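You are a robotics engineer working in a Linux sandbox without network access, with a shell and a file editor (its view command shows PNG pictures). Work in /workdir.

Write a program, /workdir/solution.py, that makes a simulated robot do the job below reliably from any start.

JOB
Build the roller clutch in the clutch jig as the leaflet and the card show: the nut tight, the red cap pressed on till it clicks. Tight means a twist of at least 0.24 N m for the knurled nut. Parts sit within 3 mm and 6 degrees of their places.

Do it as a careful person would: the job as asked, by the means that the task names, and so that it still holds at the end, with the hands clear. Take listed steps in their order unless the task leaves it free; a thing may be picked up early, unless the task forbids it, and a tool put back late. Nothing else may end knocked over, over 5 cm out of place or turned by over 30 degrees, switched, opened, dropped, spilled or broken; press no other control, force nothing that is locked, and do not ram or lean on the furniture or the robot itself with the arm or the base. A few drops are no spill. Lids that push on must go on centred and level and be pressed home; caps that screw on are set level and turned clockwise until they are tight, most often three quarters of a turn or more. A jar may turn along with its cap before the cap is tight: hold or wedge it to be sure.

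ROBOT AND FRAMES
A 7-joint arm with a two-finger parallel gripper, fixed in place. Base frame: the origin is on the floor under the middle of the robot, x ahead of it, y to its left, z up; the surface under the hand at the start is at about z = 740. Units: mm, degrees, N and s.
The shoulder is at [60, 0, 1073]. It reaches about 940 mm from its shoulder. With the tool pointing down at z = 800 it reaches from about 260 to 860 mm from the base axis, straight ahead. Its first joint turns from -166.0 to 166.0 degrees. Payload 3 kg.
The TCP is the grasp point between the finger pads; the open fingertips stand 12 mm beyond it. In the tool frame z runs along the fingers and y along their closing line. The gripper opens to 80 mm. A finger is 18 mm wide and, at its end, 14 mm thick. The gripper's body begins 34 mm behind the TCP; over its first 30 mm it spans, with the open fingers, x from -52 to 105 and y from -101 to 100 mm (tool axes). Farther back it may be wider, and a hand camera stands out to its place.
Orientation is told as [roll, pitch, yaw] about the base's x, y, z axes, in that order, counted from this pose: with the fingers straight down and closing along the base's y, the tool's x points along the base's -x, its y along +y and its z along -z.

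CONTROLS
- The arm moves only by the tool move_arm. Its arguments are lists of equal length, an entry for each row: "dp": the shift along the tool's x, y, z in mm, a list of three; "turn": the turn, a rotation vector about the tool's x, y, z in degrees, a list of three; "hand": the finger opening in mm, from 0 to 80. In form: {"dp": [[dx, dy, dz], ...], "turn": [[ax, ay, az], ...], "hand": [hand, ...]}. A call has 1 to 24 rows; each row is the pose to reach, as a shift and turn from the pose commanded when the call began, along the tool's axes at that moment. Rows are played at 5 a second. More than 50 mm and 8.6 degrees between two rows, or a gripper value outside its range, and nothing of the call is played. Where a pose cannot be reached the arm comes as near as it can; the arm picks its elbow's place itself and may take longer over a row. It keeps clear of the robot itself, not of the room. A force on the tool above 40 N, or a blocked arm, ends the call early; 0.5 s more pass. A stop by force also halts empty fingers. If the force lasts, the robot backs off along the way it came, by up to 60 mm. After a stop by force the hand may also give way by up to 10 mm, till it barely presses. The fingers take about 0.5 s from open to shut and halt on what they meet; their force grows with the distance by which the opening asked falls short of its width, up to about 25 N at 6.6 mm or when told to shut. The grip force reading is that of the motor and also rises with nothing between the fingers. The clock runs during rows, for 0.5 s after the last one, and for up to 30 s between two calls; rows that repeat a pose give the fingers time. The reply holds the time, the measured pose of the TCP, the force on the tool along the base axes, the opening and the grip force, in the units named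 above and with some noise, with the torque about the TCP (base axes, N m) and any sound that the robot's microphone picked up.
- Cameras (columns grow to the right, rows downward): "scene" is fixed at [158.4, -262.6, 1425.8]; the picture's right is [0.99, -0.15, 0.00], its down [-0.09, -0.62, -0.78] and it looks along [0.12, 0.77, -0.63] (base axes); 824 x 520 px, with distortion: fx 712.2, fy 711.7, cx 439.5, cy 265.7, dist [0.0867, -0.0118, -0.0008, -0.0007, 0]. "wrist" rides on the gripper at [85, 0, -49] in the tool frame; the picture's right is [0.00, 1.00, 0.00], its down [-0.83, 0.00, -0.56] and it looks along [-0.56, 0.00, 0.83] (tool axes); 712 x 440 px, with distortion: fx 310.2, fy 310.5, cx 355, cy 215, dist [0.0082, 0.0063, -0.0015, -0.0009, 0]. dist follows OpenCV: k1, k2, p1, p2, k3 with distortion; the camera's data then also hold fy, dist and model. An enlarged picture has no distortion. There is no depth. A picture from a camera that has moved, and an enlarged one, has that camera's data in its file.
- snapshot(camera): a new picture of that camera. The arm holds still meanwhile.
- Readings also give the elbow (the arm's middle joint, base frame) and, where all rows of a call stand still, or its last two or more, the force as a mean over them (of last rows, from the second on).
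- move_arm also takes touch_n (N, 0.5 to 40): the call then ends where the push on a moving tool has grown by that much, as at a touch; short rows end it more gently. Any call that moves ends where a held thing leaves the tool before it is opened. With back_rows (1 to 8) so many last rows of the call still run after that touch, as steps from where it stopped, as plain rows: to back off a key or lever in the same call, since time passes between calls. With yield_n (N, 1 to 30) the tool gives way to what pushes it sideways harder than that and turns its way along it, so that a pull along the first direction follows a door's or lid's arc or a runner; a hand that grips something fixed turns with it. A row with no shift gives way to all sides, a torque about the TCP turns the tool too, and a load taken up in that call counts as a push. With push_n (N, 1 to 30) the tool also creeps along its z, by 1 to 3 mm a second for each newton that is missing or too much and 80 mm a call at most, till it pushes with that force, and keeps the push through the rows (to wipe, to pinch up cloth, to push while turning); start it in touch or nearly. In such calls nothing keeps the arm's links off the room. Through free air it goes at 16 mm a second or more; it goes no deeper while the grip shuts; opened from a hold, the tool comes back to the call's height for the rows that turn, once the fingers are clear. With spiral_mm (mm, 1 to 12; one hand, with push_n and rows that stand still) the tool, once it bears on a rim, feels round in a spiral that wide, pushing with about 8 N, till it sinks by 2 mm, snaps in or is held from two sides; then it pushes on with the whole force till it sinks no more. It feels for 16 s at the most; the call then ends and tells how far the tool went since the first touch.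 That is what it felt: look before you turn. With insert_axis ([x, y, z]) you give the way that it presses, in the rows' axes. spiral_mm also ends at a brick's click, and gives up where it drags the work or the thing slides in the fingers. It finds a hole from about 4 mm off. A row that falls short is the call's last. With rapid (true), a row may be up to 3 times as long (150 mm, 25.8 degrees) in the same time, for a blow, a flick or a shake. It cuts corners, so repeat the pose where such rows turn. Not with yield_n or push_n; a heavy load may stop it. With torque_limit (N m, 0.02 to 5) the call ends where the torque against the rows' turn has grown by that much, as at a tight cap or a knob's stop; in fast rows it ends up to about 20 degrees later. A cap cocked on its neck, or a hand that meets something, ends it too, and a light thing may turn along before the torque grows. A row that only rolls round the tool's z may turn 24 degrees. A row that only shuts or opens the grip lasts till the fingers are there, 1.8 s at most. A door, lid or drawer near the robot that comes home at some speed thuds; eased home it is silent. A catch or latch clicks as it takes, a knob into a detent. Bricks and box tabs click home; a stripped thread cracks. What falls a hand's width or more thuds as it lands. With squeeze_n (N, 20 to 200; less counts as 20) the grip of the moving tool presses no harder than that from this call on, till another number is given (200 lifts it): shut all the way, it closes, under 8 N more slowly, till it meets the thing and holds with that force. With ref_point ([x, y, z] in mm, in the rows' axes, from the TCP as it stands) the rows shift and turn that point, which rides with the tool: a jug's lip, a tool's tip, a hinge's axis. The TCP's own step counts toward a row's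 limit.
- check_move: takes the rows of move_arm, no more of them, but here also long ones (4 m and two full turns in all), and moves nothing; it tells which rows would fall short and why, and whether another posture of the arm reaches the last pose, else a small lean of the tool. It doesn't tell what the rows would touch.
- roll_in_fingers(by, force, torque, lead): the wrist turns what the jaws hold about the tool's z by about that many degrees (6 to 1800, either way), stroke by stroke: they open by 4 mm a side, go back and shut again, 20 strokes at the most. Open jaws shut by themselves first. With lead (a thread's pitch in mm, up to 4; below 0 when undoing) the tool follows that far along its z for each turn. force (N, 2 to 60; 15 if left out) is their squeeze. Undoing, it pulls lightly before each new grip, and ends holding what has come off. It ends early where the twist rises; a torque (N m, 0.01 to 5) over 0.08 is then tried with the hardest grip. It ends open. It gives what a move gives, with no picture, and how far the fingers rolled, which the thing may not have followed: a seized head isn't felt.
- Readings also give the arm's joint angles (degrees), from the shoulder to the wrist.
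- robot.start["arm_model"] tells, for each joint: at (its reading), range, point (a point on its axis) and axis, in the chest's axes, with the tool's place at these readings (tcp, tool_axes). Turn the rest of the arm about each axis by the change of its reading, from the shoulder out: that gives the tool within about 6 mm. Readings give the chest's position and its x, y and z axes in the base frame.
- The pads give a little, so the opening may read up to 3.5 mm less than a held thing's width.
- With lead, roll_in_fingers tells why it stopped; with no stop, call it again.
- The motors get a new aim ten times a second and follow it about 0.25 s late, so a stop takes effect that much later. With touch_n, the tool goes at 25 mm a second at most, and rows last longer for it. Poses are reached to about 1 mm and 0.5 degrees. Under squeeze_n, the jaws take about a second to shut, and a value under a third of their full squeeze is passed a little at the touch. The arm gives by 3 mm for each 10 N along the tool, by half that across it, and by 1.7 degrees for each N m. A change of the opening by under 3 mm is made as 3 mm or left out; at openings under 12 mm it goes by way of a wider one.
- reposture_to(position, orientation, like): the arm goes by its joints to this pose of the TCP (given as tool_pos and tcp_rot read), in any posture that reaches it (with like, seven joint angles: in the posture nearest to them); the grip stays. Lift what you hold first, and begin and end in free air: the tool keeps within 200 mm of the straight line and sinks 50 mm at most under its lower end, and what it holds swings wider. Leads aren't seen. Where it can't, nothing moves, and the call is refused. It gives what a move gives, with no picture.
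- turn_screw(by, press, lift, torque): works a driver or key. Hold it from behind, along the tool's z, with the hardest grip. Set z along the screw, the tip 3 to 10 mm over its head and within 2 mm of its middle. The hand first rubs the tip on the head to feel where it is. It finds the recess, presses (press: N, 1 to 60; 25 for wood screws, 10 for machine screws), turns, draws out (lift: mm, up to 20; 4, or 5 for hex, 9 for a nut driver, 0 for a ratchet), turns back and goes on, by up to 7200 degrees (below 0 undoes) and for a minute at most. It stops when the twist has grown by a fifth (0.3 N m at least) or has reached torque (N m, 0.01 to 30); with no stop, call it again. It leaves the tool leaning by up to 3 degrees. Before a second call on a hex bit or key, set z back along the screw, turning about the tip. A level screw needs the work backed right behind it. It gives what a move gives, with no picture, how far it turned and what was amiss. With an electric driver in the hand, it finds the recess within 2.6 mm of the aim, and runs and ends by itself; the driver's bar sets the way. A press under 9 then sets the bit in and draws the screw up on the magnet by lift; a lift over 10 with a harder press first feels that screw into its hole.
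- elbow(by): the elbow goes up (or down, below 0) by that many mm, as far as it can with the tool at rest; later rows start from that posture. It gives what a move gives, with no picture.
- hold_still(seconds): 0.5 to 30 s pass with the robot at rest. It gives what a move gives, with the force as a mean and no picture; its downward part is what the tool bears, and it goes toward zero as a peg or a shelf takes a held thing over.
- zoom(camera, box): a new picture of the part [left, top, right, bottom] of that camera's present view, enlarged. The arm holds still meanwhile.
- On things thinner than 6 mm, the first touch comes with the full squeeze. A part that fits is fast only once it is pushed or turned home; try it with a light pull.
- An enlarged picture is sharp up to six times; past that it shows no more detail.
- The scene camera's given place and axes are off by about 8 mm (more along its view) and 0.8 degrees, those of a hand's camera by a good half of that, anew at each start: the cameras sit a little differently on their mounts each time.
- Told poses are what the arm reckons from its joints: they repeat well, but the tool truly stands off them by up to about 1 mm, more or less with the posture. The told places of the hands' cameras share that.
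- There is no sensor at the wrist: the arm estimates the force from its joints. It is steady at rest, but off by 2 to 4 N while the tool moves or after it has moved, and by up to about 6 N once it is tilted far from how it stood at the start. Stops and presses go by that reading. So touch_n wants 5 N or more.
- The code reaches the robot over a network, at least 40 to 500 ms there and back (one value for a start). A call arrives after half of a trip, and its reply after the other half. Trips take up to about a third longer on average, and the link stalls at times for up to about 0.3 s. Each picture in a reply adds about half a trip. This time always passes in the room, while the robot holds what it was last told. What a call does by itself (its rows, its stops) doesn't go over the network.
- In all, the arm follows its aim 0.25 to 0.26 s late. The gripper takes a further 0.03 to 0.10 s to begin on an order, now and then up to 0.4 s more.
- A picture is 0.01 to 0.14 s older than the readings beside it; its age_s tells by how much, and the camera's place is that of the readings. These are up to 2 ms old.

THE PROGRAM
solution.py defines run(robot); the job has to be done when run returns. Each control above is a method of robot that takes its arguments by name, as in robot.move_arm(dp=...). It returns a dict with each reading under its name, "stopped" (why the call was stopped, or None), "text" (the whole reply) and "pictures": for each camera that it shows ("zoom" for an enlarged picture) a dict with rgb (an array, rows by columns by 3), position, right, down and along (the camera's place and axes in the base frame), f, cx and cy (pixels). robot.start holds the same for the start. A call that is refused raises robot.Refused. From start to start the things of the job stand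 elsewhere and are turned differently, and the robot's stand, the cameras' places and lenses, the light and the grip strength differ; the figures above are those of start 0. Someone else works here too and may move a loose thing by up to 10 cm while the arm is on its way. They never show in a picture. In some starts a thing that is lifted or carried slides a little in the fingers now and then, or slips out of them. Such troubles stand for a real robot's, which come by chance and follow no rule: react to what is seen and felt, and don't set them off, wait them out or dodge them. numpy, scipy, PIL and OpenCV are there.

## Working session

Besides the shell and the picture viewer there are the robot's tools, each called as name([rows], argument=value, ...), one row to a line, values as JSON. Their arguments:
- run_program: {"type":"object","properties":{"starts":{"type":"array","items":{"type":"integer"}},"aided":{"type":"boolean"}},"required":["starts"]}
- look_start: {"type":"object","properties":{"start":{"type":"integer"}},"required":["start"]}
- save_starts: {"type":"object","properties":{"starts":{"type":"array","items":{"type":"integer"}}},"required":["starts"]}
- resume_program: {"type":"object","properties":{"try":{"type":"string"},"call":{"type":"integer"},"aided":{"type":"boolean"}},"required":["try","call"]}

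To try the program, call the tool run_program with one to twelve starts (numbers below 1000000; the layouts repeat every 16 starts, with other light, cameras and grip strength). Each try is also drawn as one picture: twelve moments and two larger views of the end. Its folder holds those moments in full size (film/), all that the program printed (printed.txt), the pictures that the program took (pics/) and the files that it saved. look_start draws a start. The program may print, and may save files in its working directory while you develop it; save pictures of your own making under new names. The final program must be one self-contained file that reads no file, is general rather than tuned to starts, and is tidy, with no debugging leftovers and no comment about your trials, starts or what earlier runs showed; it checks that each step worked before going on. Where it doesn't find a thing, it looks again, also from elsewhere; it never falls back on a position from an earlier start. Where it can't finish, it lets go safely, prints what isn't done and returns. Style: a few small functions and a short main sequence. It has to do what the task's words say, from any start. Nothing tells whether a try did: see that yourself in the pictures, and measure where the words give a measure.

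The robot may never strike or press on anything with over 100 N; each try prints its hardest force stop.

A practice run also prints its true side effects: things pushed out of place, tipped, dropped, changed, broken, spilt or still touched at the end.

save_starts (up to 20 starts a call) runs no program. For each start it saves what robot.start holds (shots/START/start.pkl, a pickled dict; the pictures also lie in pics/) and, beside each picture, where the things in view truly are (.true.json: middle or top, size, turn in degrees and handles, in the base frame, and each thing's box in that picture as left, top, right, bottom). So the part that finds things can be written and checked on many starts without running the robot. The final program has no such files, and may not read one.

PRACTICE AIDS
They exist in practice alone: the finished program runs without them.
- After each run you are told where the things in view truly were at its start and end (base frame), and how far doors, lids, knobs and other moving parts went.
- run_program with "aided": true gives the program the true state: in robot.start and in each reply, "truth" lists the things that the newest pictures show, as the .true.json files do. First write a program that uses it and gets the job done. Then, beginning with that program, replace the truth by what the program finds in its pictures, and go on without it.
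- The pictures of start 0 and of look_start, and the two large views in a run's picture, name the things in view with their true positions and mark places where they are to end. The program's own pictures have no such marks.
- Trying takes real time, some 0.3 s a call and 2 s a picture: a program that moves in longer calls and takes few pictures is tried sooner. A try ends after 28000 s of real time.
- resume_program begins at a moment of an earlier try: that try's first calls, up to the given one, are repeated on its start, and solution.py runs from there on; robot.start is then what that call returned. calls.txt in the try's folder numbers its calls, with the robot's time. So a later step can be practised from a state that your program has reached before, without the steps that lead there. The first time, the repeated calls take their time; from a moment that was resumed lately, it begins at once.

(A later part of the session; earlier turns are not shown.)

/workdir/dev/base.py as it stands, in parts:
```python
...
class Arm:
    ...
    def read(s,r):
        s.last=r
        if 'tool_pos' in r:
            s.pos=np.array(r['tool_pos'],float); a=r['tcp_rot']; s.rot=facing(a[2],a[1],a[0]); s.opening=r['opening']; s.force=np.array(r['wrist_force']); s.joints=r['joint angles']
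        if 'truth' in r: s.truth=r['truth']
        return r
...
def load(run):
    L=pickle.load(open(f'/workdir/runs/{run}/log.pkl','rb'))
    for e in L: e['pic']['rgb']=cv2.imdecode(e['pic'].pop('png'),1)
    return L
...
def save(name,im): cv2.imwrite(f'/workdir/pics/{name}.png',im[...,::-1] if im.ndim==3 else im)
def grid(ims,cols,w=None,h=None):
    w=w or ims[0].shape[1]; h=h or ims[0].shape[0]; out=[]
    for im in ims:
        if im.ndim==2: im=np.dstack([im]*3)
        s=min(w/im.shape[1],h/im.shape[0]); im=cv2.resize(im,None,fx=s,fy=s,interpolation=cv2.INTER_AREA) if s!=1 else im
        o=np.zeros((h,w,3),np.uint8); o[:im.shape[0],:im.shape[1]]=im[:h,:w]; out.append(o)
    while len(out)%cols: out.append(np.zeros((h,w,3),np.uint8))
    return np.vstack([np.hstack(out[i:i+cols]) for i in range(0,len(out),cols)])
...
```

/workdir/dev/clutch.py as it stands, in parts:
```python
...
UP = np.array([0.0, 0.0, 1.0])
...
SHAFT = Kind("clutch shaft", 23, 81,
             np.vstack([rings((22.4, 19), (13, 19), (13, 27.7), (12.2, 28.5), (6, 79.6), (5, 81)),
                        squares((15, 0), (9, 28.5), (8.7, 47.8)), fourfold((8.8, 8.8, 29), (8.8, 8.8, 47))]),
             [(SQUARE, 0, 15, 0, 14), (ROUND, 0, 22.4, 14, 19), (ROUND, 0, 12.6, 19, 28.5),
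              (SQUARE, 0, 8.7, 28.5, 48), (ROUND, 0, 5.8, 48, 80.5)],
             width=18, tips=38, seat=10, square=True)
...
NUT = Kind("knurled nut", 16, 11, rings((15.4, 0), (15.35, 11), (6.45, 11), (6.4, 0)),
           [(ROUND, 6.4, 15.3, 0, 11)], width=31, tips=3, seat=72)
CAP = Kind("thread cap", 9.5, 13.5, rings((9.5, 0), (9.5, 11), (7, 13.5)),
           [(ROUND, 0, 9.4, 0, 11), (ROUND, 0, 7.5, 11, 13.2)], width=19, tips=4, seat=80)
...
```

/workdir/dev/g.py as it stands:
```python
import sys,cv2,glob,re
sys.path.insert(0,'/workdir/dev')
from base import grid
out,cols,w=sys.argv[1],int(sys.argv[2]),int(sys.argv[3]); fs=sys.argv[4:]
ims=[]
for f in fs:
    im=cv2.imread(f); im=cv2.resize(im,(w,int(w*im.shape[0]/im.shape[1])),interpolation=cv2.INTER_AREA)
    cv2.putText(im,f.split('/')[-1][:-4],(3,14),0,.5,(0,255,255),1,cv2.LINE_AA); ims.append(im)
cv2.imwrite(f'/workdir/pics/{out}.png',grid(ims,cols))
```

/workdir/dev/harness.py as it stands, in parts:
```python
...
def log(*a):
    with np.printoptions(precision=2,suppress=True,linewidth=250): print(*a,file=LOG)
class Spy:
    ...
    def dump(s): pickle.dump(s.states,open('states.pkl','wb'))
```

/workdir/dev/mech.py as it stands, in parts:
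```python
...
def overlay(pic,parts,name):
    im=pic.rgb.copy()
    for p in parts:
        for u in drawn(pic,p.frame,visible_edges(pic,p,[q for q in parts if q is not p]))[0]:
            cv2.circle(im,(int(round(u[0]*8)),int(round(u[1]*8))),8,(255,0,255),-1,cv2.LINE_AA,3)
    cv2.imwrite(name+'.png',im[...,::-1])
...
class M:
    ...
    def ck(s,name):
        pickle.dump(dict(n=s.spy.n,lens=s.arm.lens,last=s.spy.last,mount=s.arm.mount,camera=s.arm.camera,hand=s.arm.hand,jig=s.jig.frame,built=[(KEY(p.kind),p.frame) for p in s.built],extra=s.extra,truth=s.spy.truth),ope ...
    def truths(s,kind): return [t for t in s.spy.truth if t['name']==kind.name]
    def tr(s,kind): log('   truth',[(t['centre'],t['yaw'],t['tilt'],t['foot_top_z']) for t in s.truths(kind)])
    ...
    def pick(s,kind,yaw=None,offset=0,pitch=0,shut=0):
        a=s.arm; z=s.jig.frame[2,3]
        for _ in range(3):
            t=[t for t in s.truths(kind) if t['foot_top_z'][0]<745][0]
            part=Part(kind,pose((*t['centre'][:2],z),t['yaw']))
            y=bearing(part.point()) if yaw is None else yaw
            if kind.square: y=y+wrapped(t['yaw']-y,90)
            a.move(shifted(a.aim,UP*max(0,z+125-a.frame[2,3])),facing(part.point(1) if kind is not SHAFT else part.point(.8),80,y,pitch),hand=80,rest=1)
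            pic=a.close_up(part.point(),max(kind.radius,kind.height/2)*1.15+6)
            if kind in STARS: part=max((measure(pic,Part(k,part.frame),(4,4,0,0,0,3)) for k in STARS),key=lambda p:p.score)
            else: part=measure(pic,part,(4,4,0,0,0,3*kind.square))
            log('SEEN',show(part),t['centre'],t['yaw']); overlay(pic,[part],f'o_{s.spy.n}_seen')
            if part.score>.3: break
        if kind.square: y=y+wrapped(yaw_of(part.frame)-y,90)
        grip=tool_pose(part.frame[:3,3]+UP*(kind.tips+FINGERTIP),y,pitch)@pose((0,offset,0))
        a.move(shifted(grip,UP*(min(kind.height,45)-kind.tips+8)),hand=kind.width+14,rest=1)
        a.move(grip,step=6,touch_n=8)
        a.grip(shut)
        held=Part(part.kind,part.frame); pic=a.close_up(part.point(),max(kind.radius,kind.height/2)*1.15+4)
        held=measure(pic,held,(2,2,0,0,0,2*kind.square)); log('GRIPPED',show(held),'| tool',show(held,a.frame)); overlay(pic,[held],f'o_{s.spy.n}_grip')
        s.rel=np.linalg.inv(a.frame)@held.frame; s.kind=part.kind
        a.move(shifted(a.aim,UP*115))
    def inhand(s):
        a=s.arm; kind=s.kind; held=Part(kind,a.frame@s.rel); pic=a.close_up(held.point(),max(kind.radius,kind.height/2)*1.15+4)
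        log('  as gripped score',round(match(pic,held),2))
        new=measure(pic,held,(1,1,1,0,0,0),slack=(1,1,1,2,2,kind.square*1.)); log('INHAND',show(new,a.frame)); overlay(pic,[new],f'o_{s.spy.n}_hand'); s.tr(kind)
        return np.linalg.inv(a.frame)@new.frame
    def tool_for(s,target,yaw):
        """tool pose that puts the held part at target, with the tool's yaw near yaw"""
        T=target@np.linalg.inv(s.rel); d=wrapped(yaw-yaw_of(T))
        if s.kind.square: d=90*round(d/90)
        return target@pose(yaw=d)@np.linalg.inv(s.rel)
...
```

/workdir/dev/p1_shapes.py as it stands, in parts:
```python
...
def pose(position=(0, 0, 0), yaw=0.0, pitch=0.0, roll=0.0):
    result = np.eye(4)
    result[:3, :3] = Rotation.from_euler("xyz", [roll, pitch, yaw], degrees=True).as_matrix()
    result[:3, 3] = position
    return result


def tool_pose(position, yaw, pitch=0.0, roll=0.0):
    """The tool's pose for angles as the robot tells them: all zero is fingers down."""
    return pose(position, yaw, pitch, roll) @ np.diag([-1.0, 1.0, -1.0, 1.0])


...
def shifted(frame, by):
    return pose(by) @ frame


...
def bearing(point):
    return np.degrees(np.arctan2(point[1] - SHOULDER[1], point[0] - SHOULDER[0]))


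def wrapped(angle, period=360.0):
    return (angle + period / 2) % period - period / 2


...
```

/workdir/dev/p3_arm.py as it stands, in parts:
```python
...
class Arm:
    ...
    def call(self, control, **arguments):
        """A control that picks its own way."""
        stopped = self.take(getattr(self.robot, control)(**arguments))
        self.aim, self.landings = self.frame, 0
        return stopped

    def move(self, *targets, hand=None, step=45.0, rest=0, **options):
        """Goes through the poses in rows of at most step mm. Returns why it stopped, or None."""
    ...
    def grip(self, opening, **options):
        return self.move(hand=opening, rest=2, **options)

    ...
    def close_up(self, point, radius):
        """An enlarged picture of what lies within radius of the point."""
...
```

View /workdir/pics/a.png

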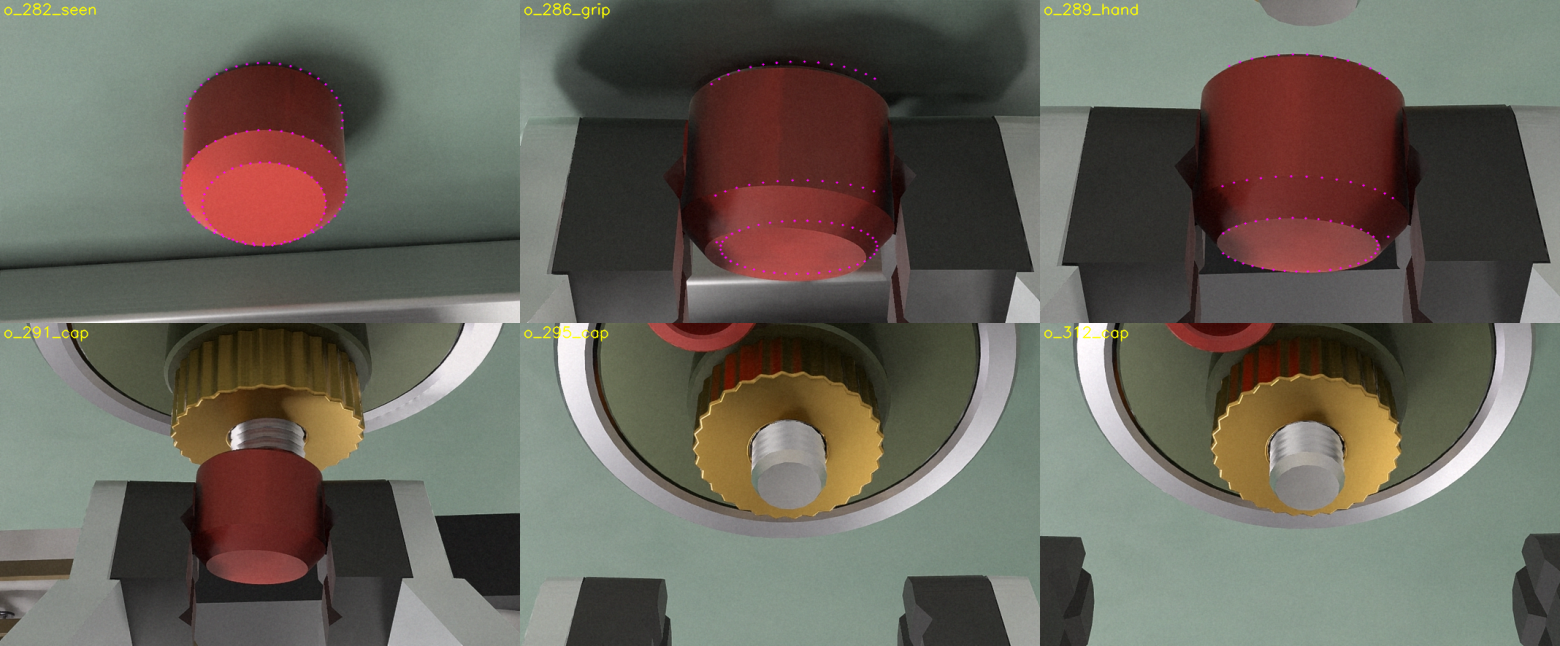

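```bash
cd /workdir
python3 - <<'EOF'
s=open('dev/mech.py').read()
s=s.replace("s.rel=np.linalg.inv(a.frame)@held.frame;","s.rel=np.linalg.inv(a.frame)@part.frame; s.rel[1,3]=-offset; log('REL',s.rel[:3,3]);")
open('dev/mech.py','w').write(s)
EOF
cat > solution.py <<'EOF'
import sys; sys.path.insert(0,'/workdir/dev')
from mech import *
def run(robot):
    m=M(robot,'/workdir/runs/013_start7/ck_nut.pkl'); a=m.arm
    J=m.jig.frame; ahead=bearing(J[:3,3]); top=m.built[0].frame@pose(UP*81)
    a.hand=47
    a.move(tool_pose(m.built[0].frame[:3,3]+UP*(62+3+12),ahead),rest=1)
    a.grip(0); A=a.aim
    for d in range(2,40,2):
        a.move(A@pose(yaw=d),rest=2); log(d,a.reply['wrist_torque'])
        if a.reply['wrist_torque'][2]>0.75: break
    a.grip(47); a.close_up(top[:3,3]-UP*10,30); m.tr(NUT); m.tr(SHAFT)
    a.move(shifted(a.aim,UP*60),hand=60)
    a.move(tool_pose(a.aim[:3,3],ahead+90),tool_pose(a.aim[:3,3],ahead+165))
    m.pick(CAP,yaw=175,pitch=-16); t=m.built[0].frame@pose(UP*81)
    T=m.tool_for(t,175)
    a.move(shifted(T,UP*(m.arm.aim[2,3]-T[2,3])),shifted(T,UP*10),rest=1); m.inhand()
    m.ck('capover')
    T=shifted(T,(2,1,0))
    st=a.move(shifted(T,UP*3),shifted(T,UP*-15),step=1.5,touch_n=6); log('PUT',st,a.frame[:3,3]-T[:3,3])
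    pic=a.close_up(t[:3,3],25); overlay(pic,[],f'o_{m.spy.n}_cap'); m.tr(CAP)
    a.move(rest=3,push_n=20,spiral_mm=4,insert_axis=(a.aim[:3,:3].T@-UP).tolist()); log(a.reply['text'][-400:])
    pic=a.close_up(t[:3,3],25); overlay(pic,[],f'o_{m.spy.n}_cap'); m.tr(CAP)
    m.ck('capon')
    a.grip(30); a.move(shifted(a.aim,UP*30)); a.move(tool_pose(t[:3,3]+UP*35,175),rest=1)
    pic=a.close_up(t[:3,3],25); overlay(pic,[],f'o_{m.spy.n}_cap'); m.tr(CAP)
    a.grip(0); a.move(shifted(a.aim,-UP*30),step=1.5,touch_n=6); A=a.aim
    for i in range(1,14):
        a.aim=shifted(A,-UP*1.2*(i-1)); a.move(shifted(A,-UP*1.2*i),rest=2)
        if a.force[2]>33: break
    a.aim=shifted(A,-UP*1.2*i); a.move(shifted(A,UP*15),hand=0); a.grip(60)
    pic=a.close_up(t[:3,3],25); overlay(pic,[],f'o_{m.spy.n}_cap'); m.tr(CAP)
    m.spy.dump()
EOF
```

```text
(no output)
```

resume_program(try="013_start7", call=259, aided=true)

```text
start 7: the program ran to its end; ended at 584 s after 61 calls; force stops 0; side effects: none; picture: runs/016_start7/film.png
truly, at the start (base frame, mm): clutch shaft middle [389.0, 314.0, 780.0], turned -45.0 degrees; bronze bush middle [409.0, 153.0, 744.0], turned 8.0 degrees; clutch drum middle [640.0, 298.0, 755.0], turned -79.0 degrees; cam star middle [511.0, 392.0, 750.0], turned 0.0 degrees; rubber spring middle [604.0, -149.0, 750.0], turned -53.0 degrees; steel roller middle [545.0, -114.0, 750.0], turned 93.0 degrees; rubber spring middle [545.0, 293.0, 750.0], turned -148.0 degrees; steel roller middle [672.0, -161.0, 750.0], turned -38.0 degrees; rubber spring middle [671.0, 10.0, 750.0], turned -137.0 degrees; steel roller middle [473.0, 163.0, 750.0], turned -177.0 degrees; rubber spring middle [635.0, -83.0, 750.0], turned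 -153.0 degrees; steel roller middle [616.0, 32.0, 750.0], turned 93.0 degrees; clutch cover middle [467.0, -57.0, 746.0], turned 22.0 degrees; knurled nut middle [677.0, 121.0, 745.0], turned -176.0 degrees; thread cap middle [631.0, 119.0, 747.0], turned -1.0 degrees; grey plug middle [369.0, 588.0, 747.0], turned -90.0 degrees
truly, at the end (base frame, mm): clutch drum middle [553.0, 125.0, 788.0], turned -107.0 degrees; rubber spring middle [571.0, -75.0, 750.0], turned -162.0 degrees; clutch cover middle [553.0, 125.0, 805.0], turned 43.0 degrees; knurled nut middle [552.0, 125.0, 817.0], turned 174.0 degrees; thread cap middle [552.0, 125.0, 831.0], turned 10.0 degrees; clutch leaflet middle [852.0, 82.0, 873.0], turned -88.0 degrees; clutch card middle [864.0, 433.0, 829.0], turned -89.0 degrees
ck capover 294; ck capon 298;
```

```bash
cd /workdir; R=$(ls -d runs/016*); grep -vE "BUILT (rubber|steel|bronze)|zoom \{" $R/log.txt | sed -e "s/{'mean force[^}]*\]}//" -e 's/; the commanded pose.*//' -e "s/move_a {[^}]*}//" | cut -c1-400; python3 dev/g.py a 3 520 $(ls $R/o_*.png | sort -t_ -k3 -n | tail -6)
```

```text
  #260 t501.4  -> [552.6, 126.0, 827.8] [-0.1, 0.1, 14.1] F [-0.2, 0.8, 1.0] Tz -0.18 op 47.1 0.1 j3 -8.7  
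  #261 t502.6  -> [552.5, 125.2, 828.0] [0.1, 0.1, 14.2] F [2.0, -1.7, 2.5] Tz -0.19 op 30.7 21.1 j3 -8.6  
  #262 t504.0  -> [552.1, 125.2, 828.0] [0.1, 0.1, 12.5] F [1.3, -1.9, 3.4] Tz -0.15 op 30.7 20.6 j3 -8.8  
2 [0.03, -0.02, -0.15]
  #263 t505.3  -> [552.6, 125.0, 828.0] [0.1, 0.0, 10.6] F [1.0, -0.8, 4.0] Tz -0.13 op 30.7 20.7 j3 -9.1  
4 [-0.03, -0.07, -0.13]
  #264 t506.6  -> [552.4, 125.0, 827.9] [0.0, -0.2, 8.8] F [2.9, -2.0, 3.9] Tz 0.1 op 30.7 21.0 j3 -9.5  
6 [-0.03, 0.09, 0.1]
  #265 t507.9  -> [552.2, 125.0, 827.9] [0.0, -0.3, 6.9] F [2.1, -1.8, 3.0] Tz 0.14 op 30.7 21.4 j3 -9.9  
8 [-0.08, 0.03, 0.14]
  #266 t509.2  -> [552.4, 125.0, 827.9] [-0.1, 0.1, 4.6] F [2.6, -2.6, 0.9] Tz 0.13 op 30.7 20.6 j3 -10.3  
10 [-0.01, 0.08, 0.13]
  #267 t510.5  -> [552.0, 125.0, 827.9] [-0.1, 0.1, 2.7] F [1.4, -3.2, 0.7] Tz 0.04 op 30.9 21.1 j3 -10.7  
12 [0.19, -0.04, 0.04]
  #268 t511.8  -> [552.3, 125.0, 827.8] [-0.2, 0.1, 0.7] F [3.0, -2.6, 2.1] Tz 0.08 op 31.2 21.3 j3 -11.0  
14 [0.02, 0.05, 0.08]
  #269 t513.1  -> [552.2, 125.0, 827.8] [-0.2, 0.1, -1.4] F [2.3, -2.1, 1.3] Tz -0.03 op 31.2 20.4 j3 -11.4  
16 [-0.11, -0.02, -0.03]
  #270 t514.4  -> [552.4, 125.0, 827.8] [-0.2, 0.1, -3.2] F [0.3, -4.8, 1.6] Tz 0.11 op 31.5 20.7 j3 -11.7  
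18 [-0.03, -0.17, 0.11]
  #271 t515.8  -> [552.2, 125.0, 827.8] [-0.3, 0.2, -5.2] F [-1.8, -1.1, 1.3] Tz 0.13 op 31.5 20.9 j3 -12.1  
20 [-0.12, -0.06, 0.13]
  #272 t517.1  -> [552.1, 125.0, 827.7] [0.0, -0.1, -7.5] F [0.7, -3.0, 0.7] Tz 0.03 op 31.5 20.5 j3 -12.3  
22 [-0.07, 0.05, 0.03]
  #273 t518.4  -> [552.5, 124.9, 827.7] [-0.1, 0.0, -9.3] F [-1.0, -2.8, 2.4] Tz -0.02 op 31.5 21.1 j3 -12.6  
24 [0.04, -0.13, -0.02]
  #274 t519.7  -> [552.1, 125.0, 827.7] [-0.1, 0.0, -11.7] F [1.1, -3.5, 1.5] Tz -0.1 op 31.5 21.1 j3 -13.1  
26 [-0.15, 0.06, -0.1]
  #275 t521.0  -> [552.6, 124.9, 827.7] [-0.2, 0.1, -13.7] F [-0.4, -3.0, 1.4] Tz -0.01 op 31.2 20.8 j3 -13.5  
28 [0.01, 0.04, -0.01]
  #276 t522.3  -> [552.0, 125.0, 827.7] [-0.2, 0.0, -15.5] F [1.0, -2.6, 1.7] Tz 0.12 op 31.2 20.9 j3 -13.7  
30 [0.06, 0.02, 0.12]
  #277 t523.6  -> [552.6, 124.8, 827.6] [-0.2, 0.1, -17.7] F [-0.3, -2.4, 1.5] Tz -0.03 op 30.9 21.3 j3 -14.1  
32 [-0.04, -0.06, -0.03]
  #278 t525.0  -> [552.4, 125.0, 827.6] [-0.3, 0.1, -19.7] F [-0.6, -2.3, 2.0] Tz -0.07 op 30.7 20.9 j3 -14.5  
34 [-0.2, -0.1, -0.07]
  #279 t526.3  -> [552.0, 125.0, 827.4] [0.1, 0.0, -21.7] F [-1.4, -1.6, 1.9] Tz -0.09 op 30.7 20.9 j3 -14.5  
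36 [-0.08, -0.11, -0.09]
  #280 t527.6  -> [552.3, 124.8, 827.4] [-0.1, 0.0, -23.4] F [-1.0, -4.0, 2.1] Tz 0.12 op 30.7 21.0 j3 -14.9  
38 [-0.08, 0.01, 0.12]
  #281 t529.0  -> [551.8, 125.9, 827.2] [-0.1, 0.0, -23.7] F [-1.5, 1.0, -0.7] Tz -0.17 op 46.5 0.1 j3 -15.0  
   truth [([552.0, 125.0, 817.0], 172.0, 0, [812.0, 823.0])]
   truth [([552.0, 125.0, 790.0], -92.0, 0, [750.0, 831.0])]
  #283 t530.4  -> [552.0, 125.6, 886.8] [-0.1, 0.0, -23.7] F [0.0, 0.7, 0.0] Tz -0.15 op 59.5 0.2 j3 -17.7  
  #284 t535.1  -> [552.3, 125.7, 887.2] [0.0, 0.1, 127.2] F [-1.0, -0.3, 1.0] Tz -0.11 op 59.5 0.0 j3 1.0  
  #285 t537.3  -> [551.9, 126.1, 887.0] [0.0, 0.1, 179.6] F [0.0, 0.2, 0.7] Tz -0.12 op 59.5 0.2 j3 3.9  
  #286 t539.2  -> [652.3, 116.5, 830.4] [-0.1, -16.0, 175.0] F [0.1, 0.0, 1.0] Tz -0.19 op 79.6 0.1 j3 4.0  
SEEN thread cap [630.95 119.64 740.31] ypr [-1. -0. -0.] s0.85 [631.0, 119.0, 747.0] -1.0
  #288 t541.0  -> [630.9, 120.1, 773.5] [-0.1, -16.0, 175.0] F [-0.3, 0.3, 0.2] Tz -0.19 op 33.3 0.0 j3 3.3  
  #289 t542.4  -> [631.1, 119.5, 756.6] [-0.1, -16.0, 175.0] F [-0.1, 0.6, 1.8] Tz -0.2 op 33.3 0.0 j3 3.4  
  #290 t543.7  -> [631.0, 119.6, 756.5] [-0.1, -16.0, 175.0] F [-0.1, 1.1, 1.3] Tz -0.2 op 18.5 21.0 j3 3.4  
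GRIPPED thread cap [628.37 118.96 740.31] ypr [-1. -0. -0.] s0.14 | tool thread cap [ 2.    0.9  16.26] ypr [ -4.19  15.95 178.75] s0.14
REL [ 4.41  0.   15.58]
  #292 t545.4  -> [630.7, 119.2, 870.3] [-0.1, -16.1, 175.0] F [-0.1, 0.5, -0.4] Tz -0.17 op 18.5 21.0 j3 4.9  
  #293 t546.9  -> [552.3, 125.5, 857.6] [-0.1, -16.0, 175.0] F [-0.7, 1.5, 1.6] Tz -0.07 op 18.2 21.4 j3 4.4  
  as gripped score -0.0
INHAND thread cap [ 3.55 -0.61 14.28] ypr [ -4.19  15.92 178.54] s0.55
   truth [([552.0, 125.0, 849.0], 0.0, 3, [842.0, 857.0])]
CHECKPOINT capover 294
  #295 t550.4  -> [554.9, 126.7, 845.2] [-0.1, -16.0, 175.0] F [0.5, 0.3, 1.1] Tz -0.09 op 18.2 21.0 j3 4.5 stopped in row 12: the force on the tool changed by as much as was asked
PUT stopped in row 12: the force on the tool changed by as much as was asked
   truth [([555.0, 127.0, 837.0], 1.0, 4, [830.0, 845.0])]
  #297 t555.5  -> [552.9, 125.1, 838.4] [0.0, -15.9, 175.1] F [-0.4, 0.4, 4.6] Tz 0.03 op 17.9 21.0 j3 4.7 stopped in row 3: it sank and bears again, or is held from two sides
22.3, 4.7, 124.1, 4.0, 49.0, -165.2]
elbow: [253.0, 35.1, 1333.9]
joints allow a turn about the tool's z of: [320.0, -80.0]
the tool went since the first touch: [-2.3, -1.7, -6.1]
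chest position: [-0.1, -0.1, 1073.0]
chest axes: [[1.0, 0.0, 0.0001], [0.0, 1.0, 0.0], [-0.0001, 0.0, 1.0]]
stopped in row 3: it sank and bears again, or is held from two sides
   truth [([553.0, 125.0, 832.0], 8.0, 9, [824.0, 841.0])]
CHECKPOINT capon 298
  #299 t557.2  -> [552.9, 125.1, 837.1] [0.0, -15.9, 175.1] F [0.3, -0.4, 1.6] Tz 0.0 op 29.9 0.0 j3 4.7  
  #300 t558.1  -> [552.7, 125.5, 867.3] [0.0, -15.8, 175.1] F [0.2, 0.4, -0.9] Tz -0.14 op 29.9 0.0 j3 5.1  
  #301 t559.5  -> [552.6, 125.9, 865.2] [0.2, 0.1, 174.9] F [0.3, 0.4, 1.1] Tz -0.09 op 29.9 0.0 j3 3.8  
   truth [([552.0, 125.0, 832.0], 10.0, 0, [825.0, 839.0])]
  #303 t561.1  -> [552.6, 125.9, 865.1] [0.2, 0.0, 174.9] F [0.5, 0.2, 0.9] Tz -0.1 op 0.0 16.8 j3 3.8  
  #304 t564.3  -> [552.6, 126.2, 851.1] [0.2, 0.0, 174.9] F [0.5, -0.3, 2.8] Tz -0.14 op 0.0 16.5 j3 3.7 stopped in row 12: the force on the tool changed by as much as was asked
  #305 t565.7  -> [552.6, 126.2, 851.1] [0.2, 0.1, 174.9] F [0.4, -0.4, 5.1] Tz -0.15 op 0.0 16.5 j3 3.7  
  #306 t567.0  -> [552.9, 126.2, 851.0] [0.2, 0.1, 174.9] F [0.2, -0.5, 6.9] Tz -0.15 op 0.0 16.5 j3 3.8  
  #307 t568.2  -> [553.3, 126.1, 850.8] [0.2, 0.1, 174.9] F [-0.5, -0.7, 9.2] Tz -0.15 op 0.0 16.4 j3 3.8  
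  #308 t569.6  -> [553.1, 126.2, 849.9] [0.2, 0.1, 174.9] F [-2.7, -0.1, 11.8] Tz -0.15 op 0.0 16.2 j3 3.8  {'mean force': [-1.96, 0.59, 11.79], 'heard': 'snap'}
  #309 t570.9  -> [553.2, 126.3, 849.9] [0.2, 0.1, 174.9] F [-3.9, -0.5, 14.1] Tz -0.13 op 0.0 16.0 j3 3.8  
  #310 t572.2  -> [553.2, 126.3, 849.8] [0.2, 0.1, 174.9] F [-4.5, -0.5, 16.7] Tz -0.12 op 0.0 16.4 j3 3.8  
  #311 t573.5  -> [553.2, 126.2, 849.8] [0.1, 0.2, 175.0] F [-3.8, 0.7, 18.3] Tz -0.11 op 0.0 16.6 j3 3.8  
  #312 t574.8  -> [553.4, 126.3, 849.8] [0.2, 0.1, 174.9] F [-5.6, -0.8, 21.2] Tz -0.12 op 0.0 16.8 j3 3.8  
  #313 t576.1  -> [553.3, 126.2, 849.8] [0.1, 0.2, 175.0] F [-5.3, 0.3, 23.1] Tz -0.11 op 0.0 16.5 j3 3.8  
  #314 t577.5  -> [553.3, 126.3, 849.7] [0.1, 0.3, 174.9] F [-4.7, -0.9, 27.1] Tz -0.12 op 0.0 17.0 j3 3.8  
  #315 t578.8  -> [553.5, 126.2, 849.7] [0.1, 0.3, 175.0] F [-7.3, -0.1, 29.6] Tz -0.13 op 0.0 16.5 j3 3.9  
  #316 t580.1  -> [553.5, 126.3, 849.7] [0.1, 0.3, 174.9] F [-6.4, -1.5, 31.6] Tz -0.13 op 0.0 16.3 j3 3.8  
  #317 t581.4  -> [553.5, 126.3, 849.7] [0.1, 0.4, 174.9] F [-7.0, -1.7, 33.7] Tz -0.12 op 0.0 16.2 j3 3.8  
  #318 t582.3  -> [552.5, 125.5, 865.4] [0.2, 0.0, 174.9] F [0.3, -0.3, -0.2] Tz -0.14 op 0.0 16.3 j3 4.3  
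  #319 t583.8  -> [552.7, 125.6, 865.6] [0.2, 0.0, 174.9] F [0.1, 0.1, 0.1] Tz -0.12 op 59.5 0.0 j3 4.3  
   truth [([552.0, 125.0, 831.0], 10.0, 0, [824.0, 837.0])]
```

```bash
cd /workdir
cat > solution.py <<'EOF'
import sys; sys.path.insert(0,'/workdir/dev')
from mech import *
def run(robot):
    m=M(robot,'/workdir/runs/013_start7/ck_nut.pkl'); a=m.arm
    J=m.jig.frame; ahead=bearing(J[:3,3]); top=m.built[0].frame@pose(UP*81)
    a.hand=47; G=tool_pose(m.built[0].frame[:3,3]+UP*(62+1.5+12),ahead+60)
    def tr(): a.close_up(top[:3,3]-UP*10,30); log('REL',wrapped(m.truths(NUT)[0]['yaw']-m.truths(SHAFT)[0]['yaw']),m.truths(NUT)[0]['yaw'])
    a.move(G,rest=1); tr()
    for tq in (.35,.45,.6):
        a.move(G,hand=47,rest=1); a.call('roll_in_fingers',by=90,force=25,torque=tq,lead=1.75); tr()
    for tq in (.3,.35,.4,.5):
        a.move(G,hand=47,rest=1); a.grip(0); A=a.aim
        a.move(*[A@pose(yaw=d) for d in range(2,41,2)],torque_limit=tq); a.move(rest=2); a.grip(47); tr()
    for tq in (.4,.5):
        a.move(G,hand=47,rest=1); a.grip(0); A=a.aim
        a.move(*[A@pose(yaw=d) for d in range(7,70,7)],torque_limit=tq); a.move(rest=2); a.grip(47); tr()
    m.spy.dump()
EOF
```

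```text
(no output)
```

resume_program(try="013_start7", call=259, aided=true)

```text
start 7: the program ran to its end; ended at 593 s after 47 calls; force stops 0; side effects: none; picture: runs/017_start7/film.png
truly, at the start (base frame, mm): clutch shaft middle [389.0, 314.0, 780.0], turned -45.0 degrees; bronze bush middle [409.0, 153.0, 744.0], turned 8.0 degrees; clutch drum middle [640.0, 298.0, 755.0], turned -79.0 degrees; cam star middle [511.0, 392.0, 750.0], turned 0.0 degrees; rubber spring middle [604.0, -149.0, 750.0], turned -53.0 degrees; steel roller middle [545.0, -114.0, 750.0], turned 93.0 degrees; rubber spring middle [545.0, 293.0, 750.0], turned -148.0 degrees; steel roller middle [672.0, -161.0, 750.0], turned -38.0 degrees; rubber spring middle [671.0, 10.0, 750.0], turned -137.0 degrees; steel roller middle [473.0, 163.0, 750.0], turned -177.0 degrees; rubber spring middle [635.0, -83.0, 750.0], turned -153.0 degrees; steel roller middle [616.0, 32.0, 750.0], turned 93.0 degrees; clutch cover middle [467.0, -57.0, 746.0], turned 22.0 degrees; knurled nut middle [677.0, 121.0, 745.0], turned -176.0 degrees; thread cap middle [631.0, 119.0, 747.0], turned -1.0 degrees; grey plug middle [369.0, 588.0, 747.0], turned -90.0 degrees
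truly, at the end (base frame, mm): clutch shaft middle [552.0, 125.0, 790.0], turned -92.0 degrees; clutch drum middle [552.0, 125.0, 788.0], turned -109.0 degrees; cam star middle [552.0, 125.0, 789.0], turned -3.0 degrees; rubber spring middle [571.0, -75.0, 750.0], turned -162.0 degrees; clutch cover middle [552.0, 125.0, 805.0], turned 41.0 degrees; knurled nut middle [552.0, 125.0, 817.0], turned 170.0 degrees; thread cap middle [631.0, 119.0, 747.0], turned -1.0 degrees; clutch leaflet middle [852.0, 82.0, 873.0], turned -88.0 degrees; clutch card middle [864.0, 433.0, 829.0], turned -89.0 degrees
```

```bash
cd /workdir; R=$(ls -d runs/017*); grep -vE "BUILT (rubber|steel|bronze)|zoom \{" $R/log.txt | sed -e "s/{'mean force[^}]*\]}//" -e 's/; the commanded pose.*//' -e "s/'d': [^]]*\],//" | cut -c1-400
```

```text
  #260 t502.8 move_a {'n': 10,  'h': 47} -> [552.3, 126.0, 826.0] [-0.2, 0.0, 74.2] F [0.0, 0.1, 1.4] Tz -0.11 op 47.1 0.1 j3 2.4  
REL -94.0 178.0
  #262 t504.2 move_a {'n': 2,  'h': 47.0} -> [552.3, 126.0, 826.0] [-0.2, 0.0, 74.1] F [-0.1, 0.2, 1.5] Tz -0.12 op 47.1 0.0 j3 2.4  
  #263 t515.4 roll_i {'by': 90, 'force': 25, 'torque': 0.35, 'lead': 1.75} -> [552.5, 126.3, 826.1] [0.0, -0.2, 65.6] F [-0.4, -0.4, 0.9] Tz -0.04 op 47.1 0.1 j3 1.5 the twist at the wrist rose to the torque asked for {'mean force': [-0.59, -0.51, 0.79], 'fingers rolled': 2.0, 'strokes': 2}
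REL -95.0 176.0
  #265 t517.0 move_a {'n': 3,  'h': 47.0} -> [552.6, 126.4, 826.2] [0.0, -0.1, 74.3] F [-1.2, -1.4, -0.2] Tz -0.16 op 47.1 0.1 j3 3.1  
  #266 t525.5 roll_i {'by': 90, 'force': 25, 'torque': 0.45, 'lead': 1.75} -> [553.0, 124.7, 826.3] [0.0, -0.1, -15.9] F [-0.6, -0.6, 0.7] Tz -0.2 op 47.3 0.0 j3 -6.4  {'mean force': [-0.63, -0.04, 0.49], 'fingers rolled': 90.0, 'strokes': 2}
REL -96.0 172.0
  #268 t529.2 move_a {'n': 13,  'h': 47.0} -> [552.4, 126.0, 825.0] [0.0, -0.1, 74.3] F [0.0, 0.2, 1.5] Tz -0.2 op 47.3 0.1 j3 10.2  
  #269 t538.0 roll_i {'by': 90, 'force': 25, 'torque': 0.6, 'lead': 1.75} -> [553.4, 124.8, 825.3] [0.1, 0.1, -15.7] F [-0.2, -0.3, 0.7] Tz -0.25 op 48.1 0.0 j3 -3.0  {'mean force': [-0.24, 0.37, 0.8], 'fingers rolled': 90.0, 'strokes': 2}
REL -97.0 171.0
  #271 t541.6 move_a {'n': 13,  'h': 47.0} -> [552.3, 125.6, 825.1] [0.1, -0.2, 74.6] F [-0.1, 0.5, 0.5] Tz -0.11 op 48.1 0.1 j3 13.3  
  #272 t543.0 move_a {'n': 2,  'h': 0.0} -> [552.3, 125.6, 825.2] [0.1, -0.2, 74.5] F [0.0, 0.7, 0.4] Tz -0.14 op 31.2 21.1 j3 13.3  
  #273 t545.3 move_a {'n': 20,  'h': 0.0, 'torque_limit': 0.3} -> [552.6, 126.0, 825.2] [0.0, 0.1, 65.7] F [-0.3, 0.8, 0.8] Tz -0.12 op 30.7 19.8 j3 11.5 stopped in row 6: the torque grew by the amount asked
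  #274 t546.5 move_a {'n': 2,  'h': 0.0} -> [552.6, 126.0, 825.2] [0.0, 0.1, 65.8] F [-0.2, 0.7, 1.1] Tz -0.12 op 30.7 20.3 j3 11.5  
  #275 t547.8 move_a {'n': 2,  'h': 47.0} -> [552.6, 126.0, 825.2] [0.0, 0.1, 65.8] F [-0.6, 0.3, 0.9] Tz -0.08 op 46.5 0.1 j3 11.5  
REL -97.0 172.0
  #277 t549.4 move_a {'n': 3,  'h': 47.0} -> [552.6, 126.2, 826.2] [0.0, 0.1, 74.4] F [-1.0, -0.1, 0.7] Tz -0.16 op 46.5 0.0 j3 13.1  
  #278 t550.7 move_a {'n': 2,  'h': 0.0} -> [552.5, 126.3, 826.2] [0.0, 0.1, 74.4] F [-0.6, -0.3, 0.4] Tz -0.14 op 31.2 20.5 j3 13.1  
  #279 t552.7 move_a {'n': 20,  'h': 0.0, 'torque_limit': 0.35} -> [552.8, 126.4, 826.2] [0.0, 0.1, 65.2] F [-0.8, -0.2, 1.3] Tz -0.16 op 30.7 21.0 j3 11.6 stopped in row 7: the torque grew by the amount asked
  #280 t553.8 move_a {'n': 2,  'h': 0.0} -> [552.8, 126.5, 826.2] [0.0, 0.1, 65.3] F [-0.9, -0.1, 1.3] Tz -0.12 op 30.7 20.5 j3 11.6  
  #281 t555.1 move_a {'n': 2,  'h': 47.0} -> [552.8, 126.5, 826.2] [0.0, 0.1, 65.3] F [-0.8, 0.1, 1.2] Tz -0.1 op 46.5 0.0 j3 11.6  
REL -97.0 171.0
  #283 t556.8 move_a {'n': 3,  'h': 47.0} -> [552.9, 126.6, 826.2] [0.0, 0.1, 74.6] F [-0.6, 0.6, 0.8] Tz -0.14 op 46.5 0.1 j3 13.3  
  #284 t558.1 move_a {'n': 2,  'h': 0.0} -> [552.7, 126.6, 826.2] [0.0, 0.1, 74.6] F [-1.4, 0.9, 0.7] Tz -0.12 op 31.2 21.5 j3 13.2  
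  #285 t560.5 move_a {'n': 20,  'h': 0.0, 'torque_limit': 0.4} -> [553.0, 126.7, 826.2] [0.0, 0.0, 65.0] F [0.5, 1.0, 0.7] Tz -0.22 op 30.7 20.8 j3 11.6 stopped in row 6: the torque grew by the amount asked
  #286 t561.7 move_a {'n': 2,  'h': 0.0} -> [553.0, 126.7, 826.2] [0.0, 0.1, 65.1] F [0.2, 0.7, 0.7] Tz -0.19 op 30.7 21.1 j3 11.6  
  #287 t563.0 move_a {'n': 2,  'h': 47.0} -> [553.0, 126.7, 826.2] [0.0, 0.1, 65.1] F [0.0, 0.6, 0.4] Tz -0.13 op 46.5 0.1 j3 11.6  
REL -98.0 171.0
  #289 t564.6 move_a {'n': 3,  'h': 47.0} -> [553.0, 126.8, 826.0] [0.0, 0.1, 74.4] F [0.1, 0.5, 0.3] Tz -0.05 op 46.5 0.0 j3 13.3  
  #290 t565.9 move_a {'n': 2,  'h': 0.0} -> [552.7, 126.9, 826.0] [-0.1, 0.1, 74.4] F [0.4, 0.4, 0.6] Tz -0.02 op 31.2 21.0 j3 13.2  
  #291 t571.0 move_a {'n': 20,  'h': 0.0, 'torque_limit': 0.5} -> [553.1, 126.0, 826.3] [-0.3, 0.0, 35.1] F [2.4, -0.5, 2.0] Tz 0.14 op 30.7 19.9 j3 6.2  
  #292 t572.1 move_a {'n': 2,  'h': 0.0} -> [553.2, 126.0, 826.3] [-0.3, 0.0, 35.0] F [2.6, -0.6, 1.7] Tz 0.09 op 30.7 19.8 j3 6.1  
  #293 t573.4 move_a {'n': 2,  'h': 47.0} -> [552.8, 126.9, 826.5] [-0.3, 0.0, 34.4] F [0.7, 0.5, 1.2] Tz -0.07 op 46.5 0.0 j3 6.1  
REL -98.0 170.0
  #295 t575.7 move_a {'n': 6,  'h': 47.0} -> [552.4, 125.9, 826.3] [0.2, 0.2, 74.3] F [-0.4, 0.2, 2.1] Tz -0.11 op 46.5 0.0 j3 13.5  
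  #296 t577.0 move_a {'n': 2,  'h': 0.0} -> [552.3, 126.0, 826.3] [0.1, 0.2, 74.2] F [-0.7, 0.5, 1.8] Tz -0.1 op 31.2 20.9 j3 13.4  
  #297 t580.7 move_a {'n': 9,  'h': 0.0, 'torque_limit': 0.4} -> [552.6, 125.1, 826.2] [-0.1, 0.0, 11.6] F [1.3, -2.1, -0.1] Tz -0.06 op 31.2 21.6 j3 2.4  
  #298 t581.8 move_a {'n': 2,  'h': 0.0} -> [552.6, 125.2, 826.2] [-0.1, 0.0, 11.6] F [1.1, -2.1, -0.2] Tz -0.06 op 31.2 21.6 j3 2.4  
  #299 t583.1 move_a {'n': 2,  'h': 47.0} -> [552.5, 126.6, 826.4] [-0.1, 0.0, 11.6] F [0.1, -0.4, 0.0] Tz -0.14 op 47.1 0.1 j3 2.4  
REL -98.0 170.0
  #301 t585.9 move_a {'n': 9,  'h': 47.0} -> [552.5, 126.7, 826.3] [-0.1, -0.3, 74.6] F [0.0, 0.9, 0.9] Tz -0.13 op 47.1 0.0 j3 13.9  
  #302 t587.3 move_a {'n': 2,  'h': 0.0} -> [552.6, 126.6, 826.4] [-0.1, -0.3, 74.5] F [-0.2, 0.7, 0.5] Tz -0.12 op 31.2 21.2 j3 13.9  
  #303 t590.6 move_a {'n': 9,  'h': 0.0, 'torque_limit': 0.5} -> [553.2, 125.4, 826.5] [0.0, -0.3, 11.3] F [1.7, -0.9, -0.1] Tz -0.08 op 31.2 21.1 j3 2.6  
  #304 t591.7 move_a {'n': 2,  'h': 0.0} -> [553.2, 125.4, 826.5] [0.0, -0.3, 11.3] F [1.9, -1.2, 0.0] Tz -0.09 op 31.2 21.2 j3 2.6  
  #305 t593.0 move_a {'n': 2,  'h': 47.0} -> [552.3, 126.0, 826.7] [0.0, -0.3, 11.3] F [0.5, 0.4, 0.4] Tz -0.18 op 47.1 0.0 j3 2.6  
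REL -98.0 170.0
```

```bash
cd /workdir
cd dev; python3 -c "
from base import *
ims=[]
for r in ('005_start6','005_start2','005_start13'):
    L=load(r)
    for e in L: print(r,e['tag'],e['pos'],np.round(e['pic']['position']),np.round(e['pic']['along'],2),e['pic']['f'])
    ims+=[e['pic']['rgb'] for e in L if 'dist' in e['pic']][:2]
save('a',grid(ims,2))
" | head -40
```

```text
005_start6 over [ 434.2  509.9 1107.5] [ 401.  463. 1189.] [ 0.1   0.14 -0.98] 310.2
005_start6 overz [ 434.2  509.9 1107.5] [ 400.  463. 1190.] [ 0.1   0.14 -0.98] 628.3
005_start6 overz [ 434.2  509.9 1107.5] [ 400.  463. 1189.] [ 0.1   0.14 -0.98] 628.3
005_start6 overz [ 434.2  509.9 1107.5] [ 400.  463. 1189.] [ 0.1   0.14 -0.98] 625.0
005_start6 overz [ 434.2  509.9 1107.5] [ 400.  463. 1189.] [ 0.1   0.14 -0.98] 625.0
005_start2 over [ 401.4 -289.5 1108.9] [ 357. -252. 1191.] [ 0.14 -0.11 -0.98] 310.2
005_start2 overz [ 401.4 -289.5 1108.9] [ 357. -252. 1191.] [ 0.14 -0.11 -0.98] 628.3
005_start2 overz [ 401.4 -289.5 1108.9] [ 357. -252. 1191.] [ 0.14 -0.11 -0.98] 628.3
005_start2 overz [ 401.4 -289.5 1108.9] [ 357. -252. 1191.] [ 0.14 -0.11 -0.98] 625.0
005_start2 overz [ 401.4 -289.5 1108.9] [ 357. -252. 1191.] [ 0.14 -0.11 -0.98] 625.0
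005_start13 over [ 241.2  516.8 1109.6] [ 223.  462. 1191.] [ 0.06  0.17 -0.98] 310.2
005_start13 overz [ 241.2  516.8 1109.6] [ 223.  462. 1191.] [ 0.06  0.17 -0.98] 628.3
005_start13 overz [ 241.2  516.8 1109.6] [ 223.  462. 1191.] [ 0.06  0.17 -0.98] 628.3
005_start13 overz [ 241.2  516.8 1109.6] [ 223.  462. 1191.] [ 0.06  0.17 -0.98] 625.0
005_start13 overz [ 241.2  516.8 1109.6] [ 223.  462. 1191.] [ 0.06  0.17 -0.98] 625.0
```

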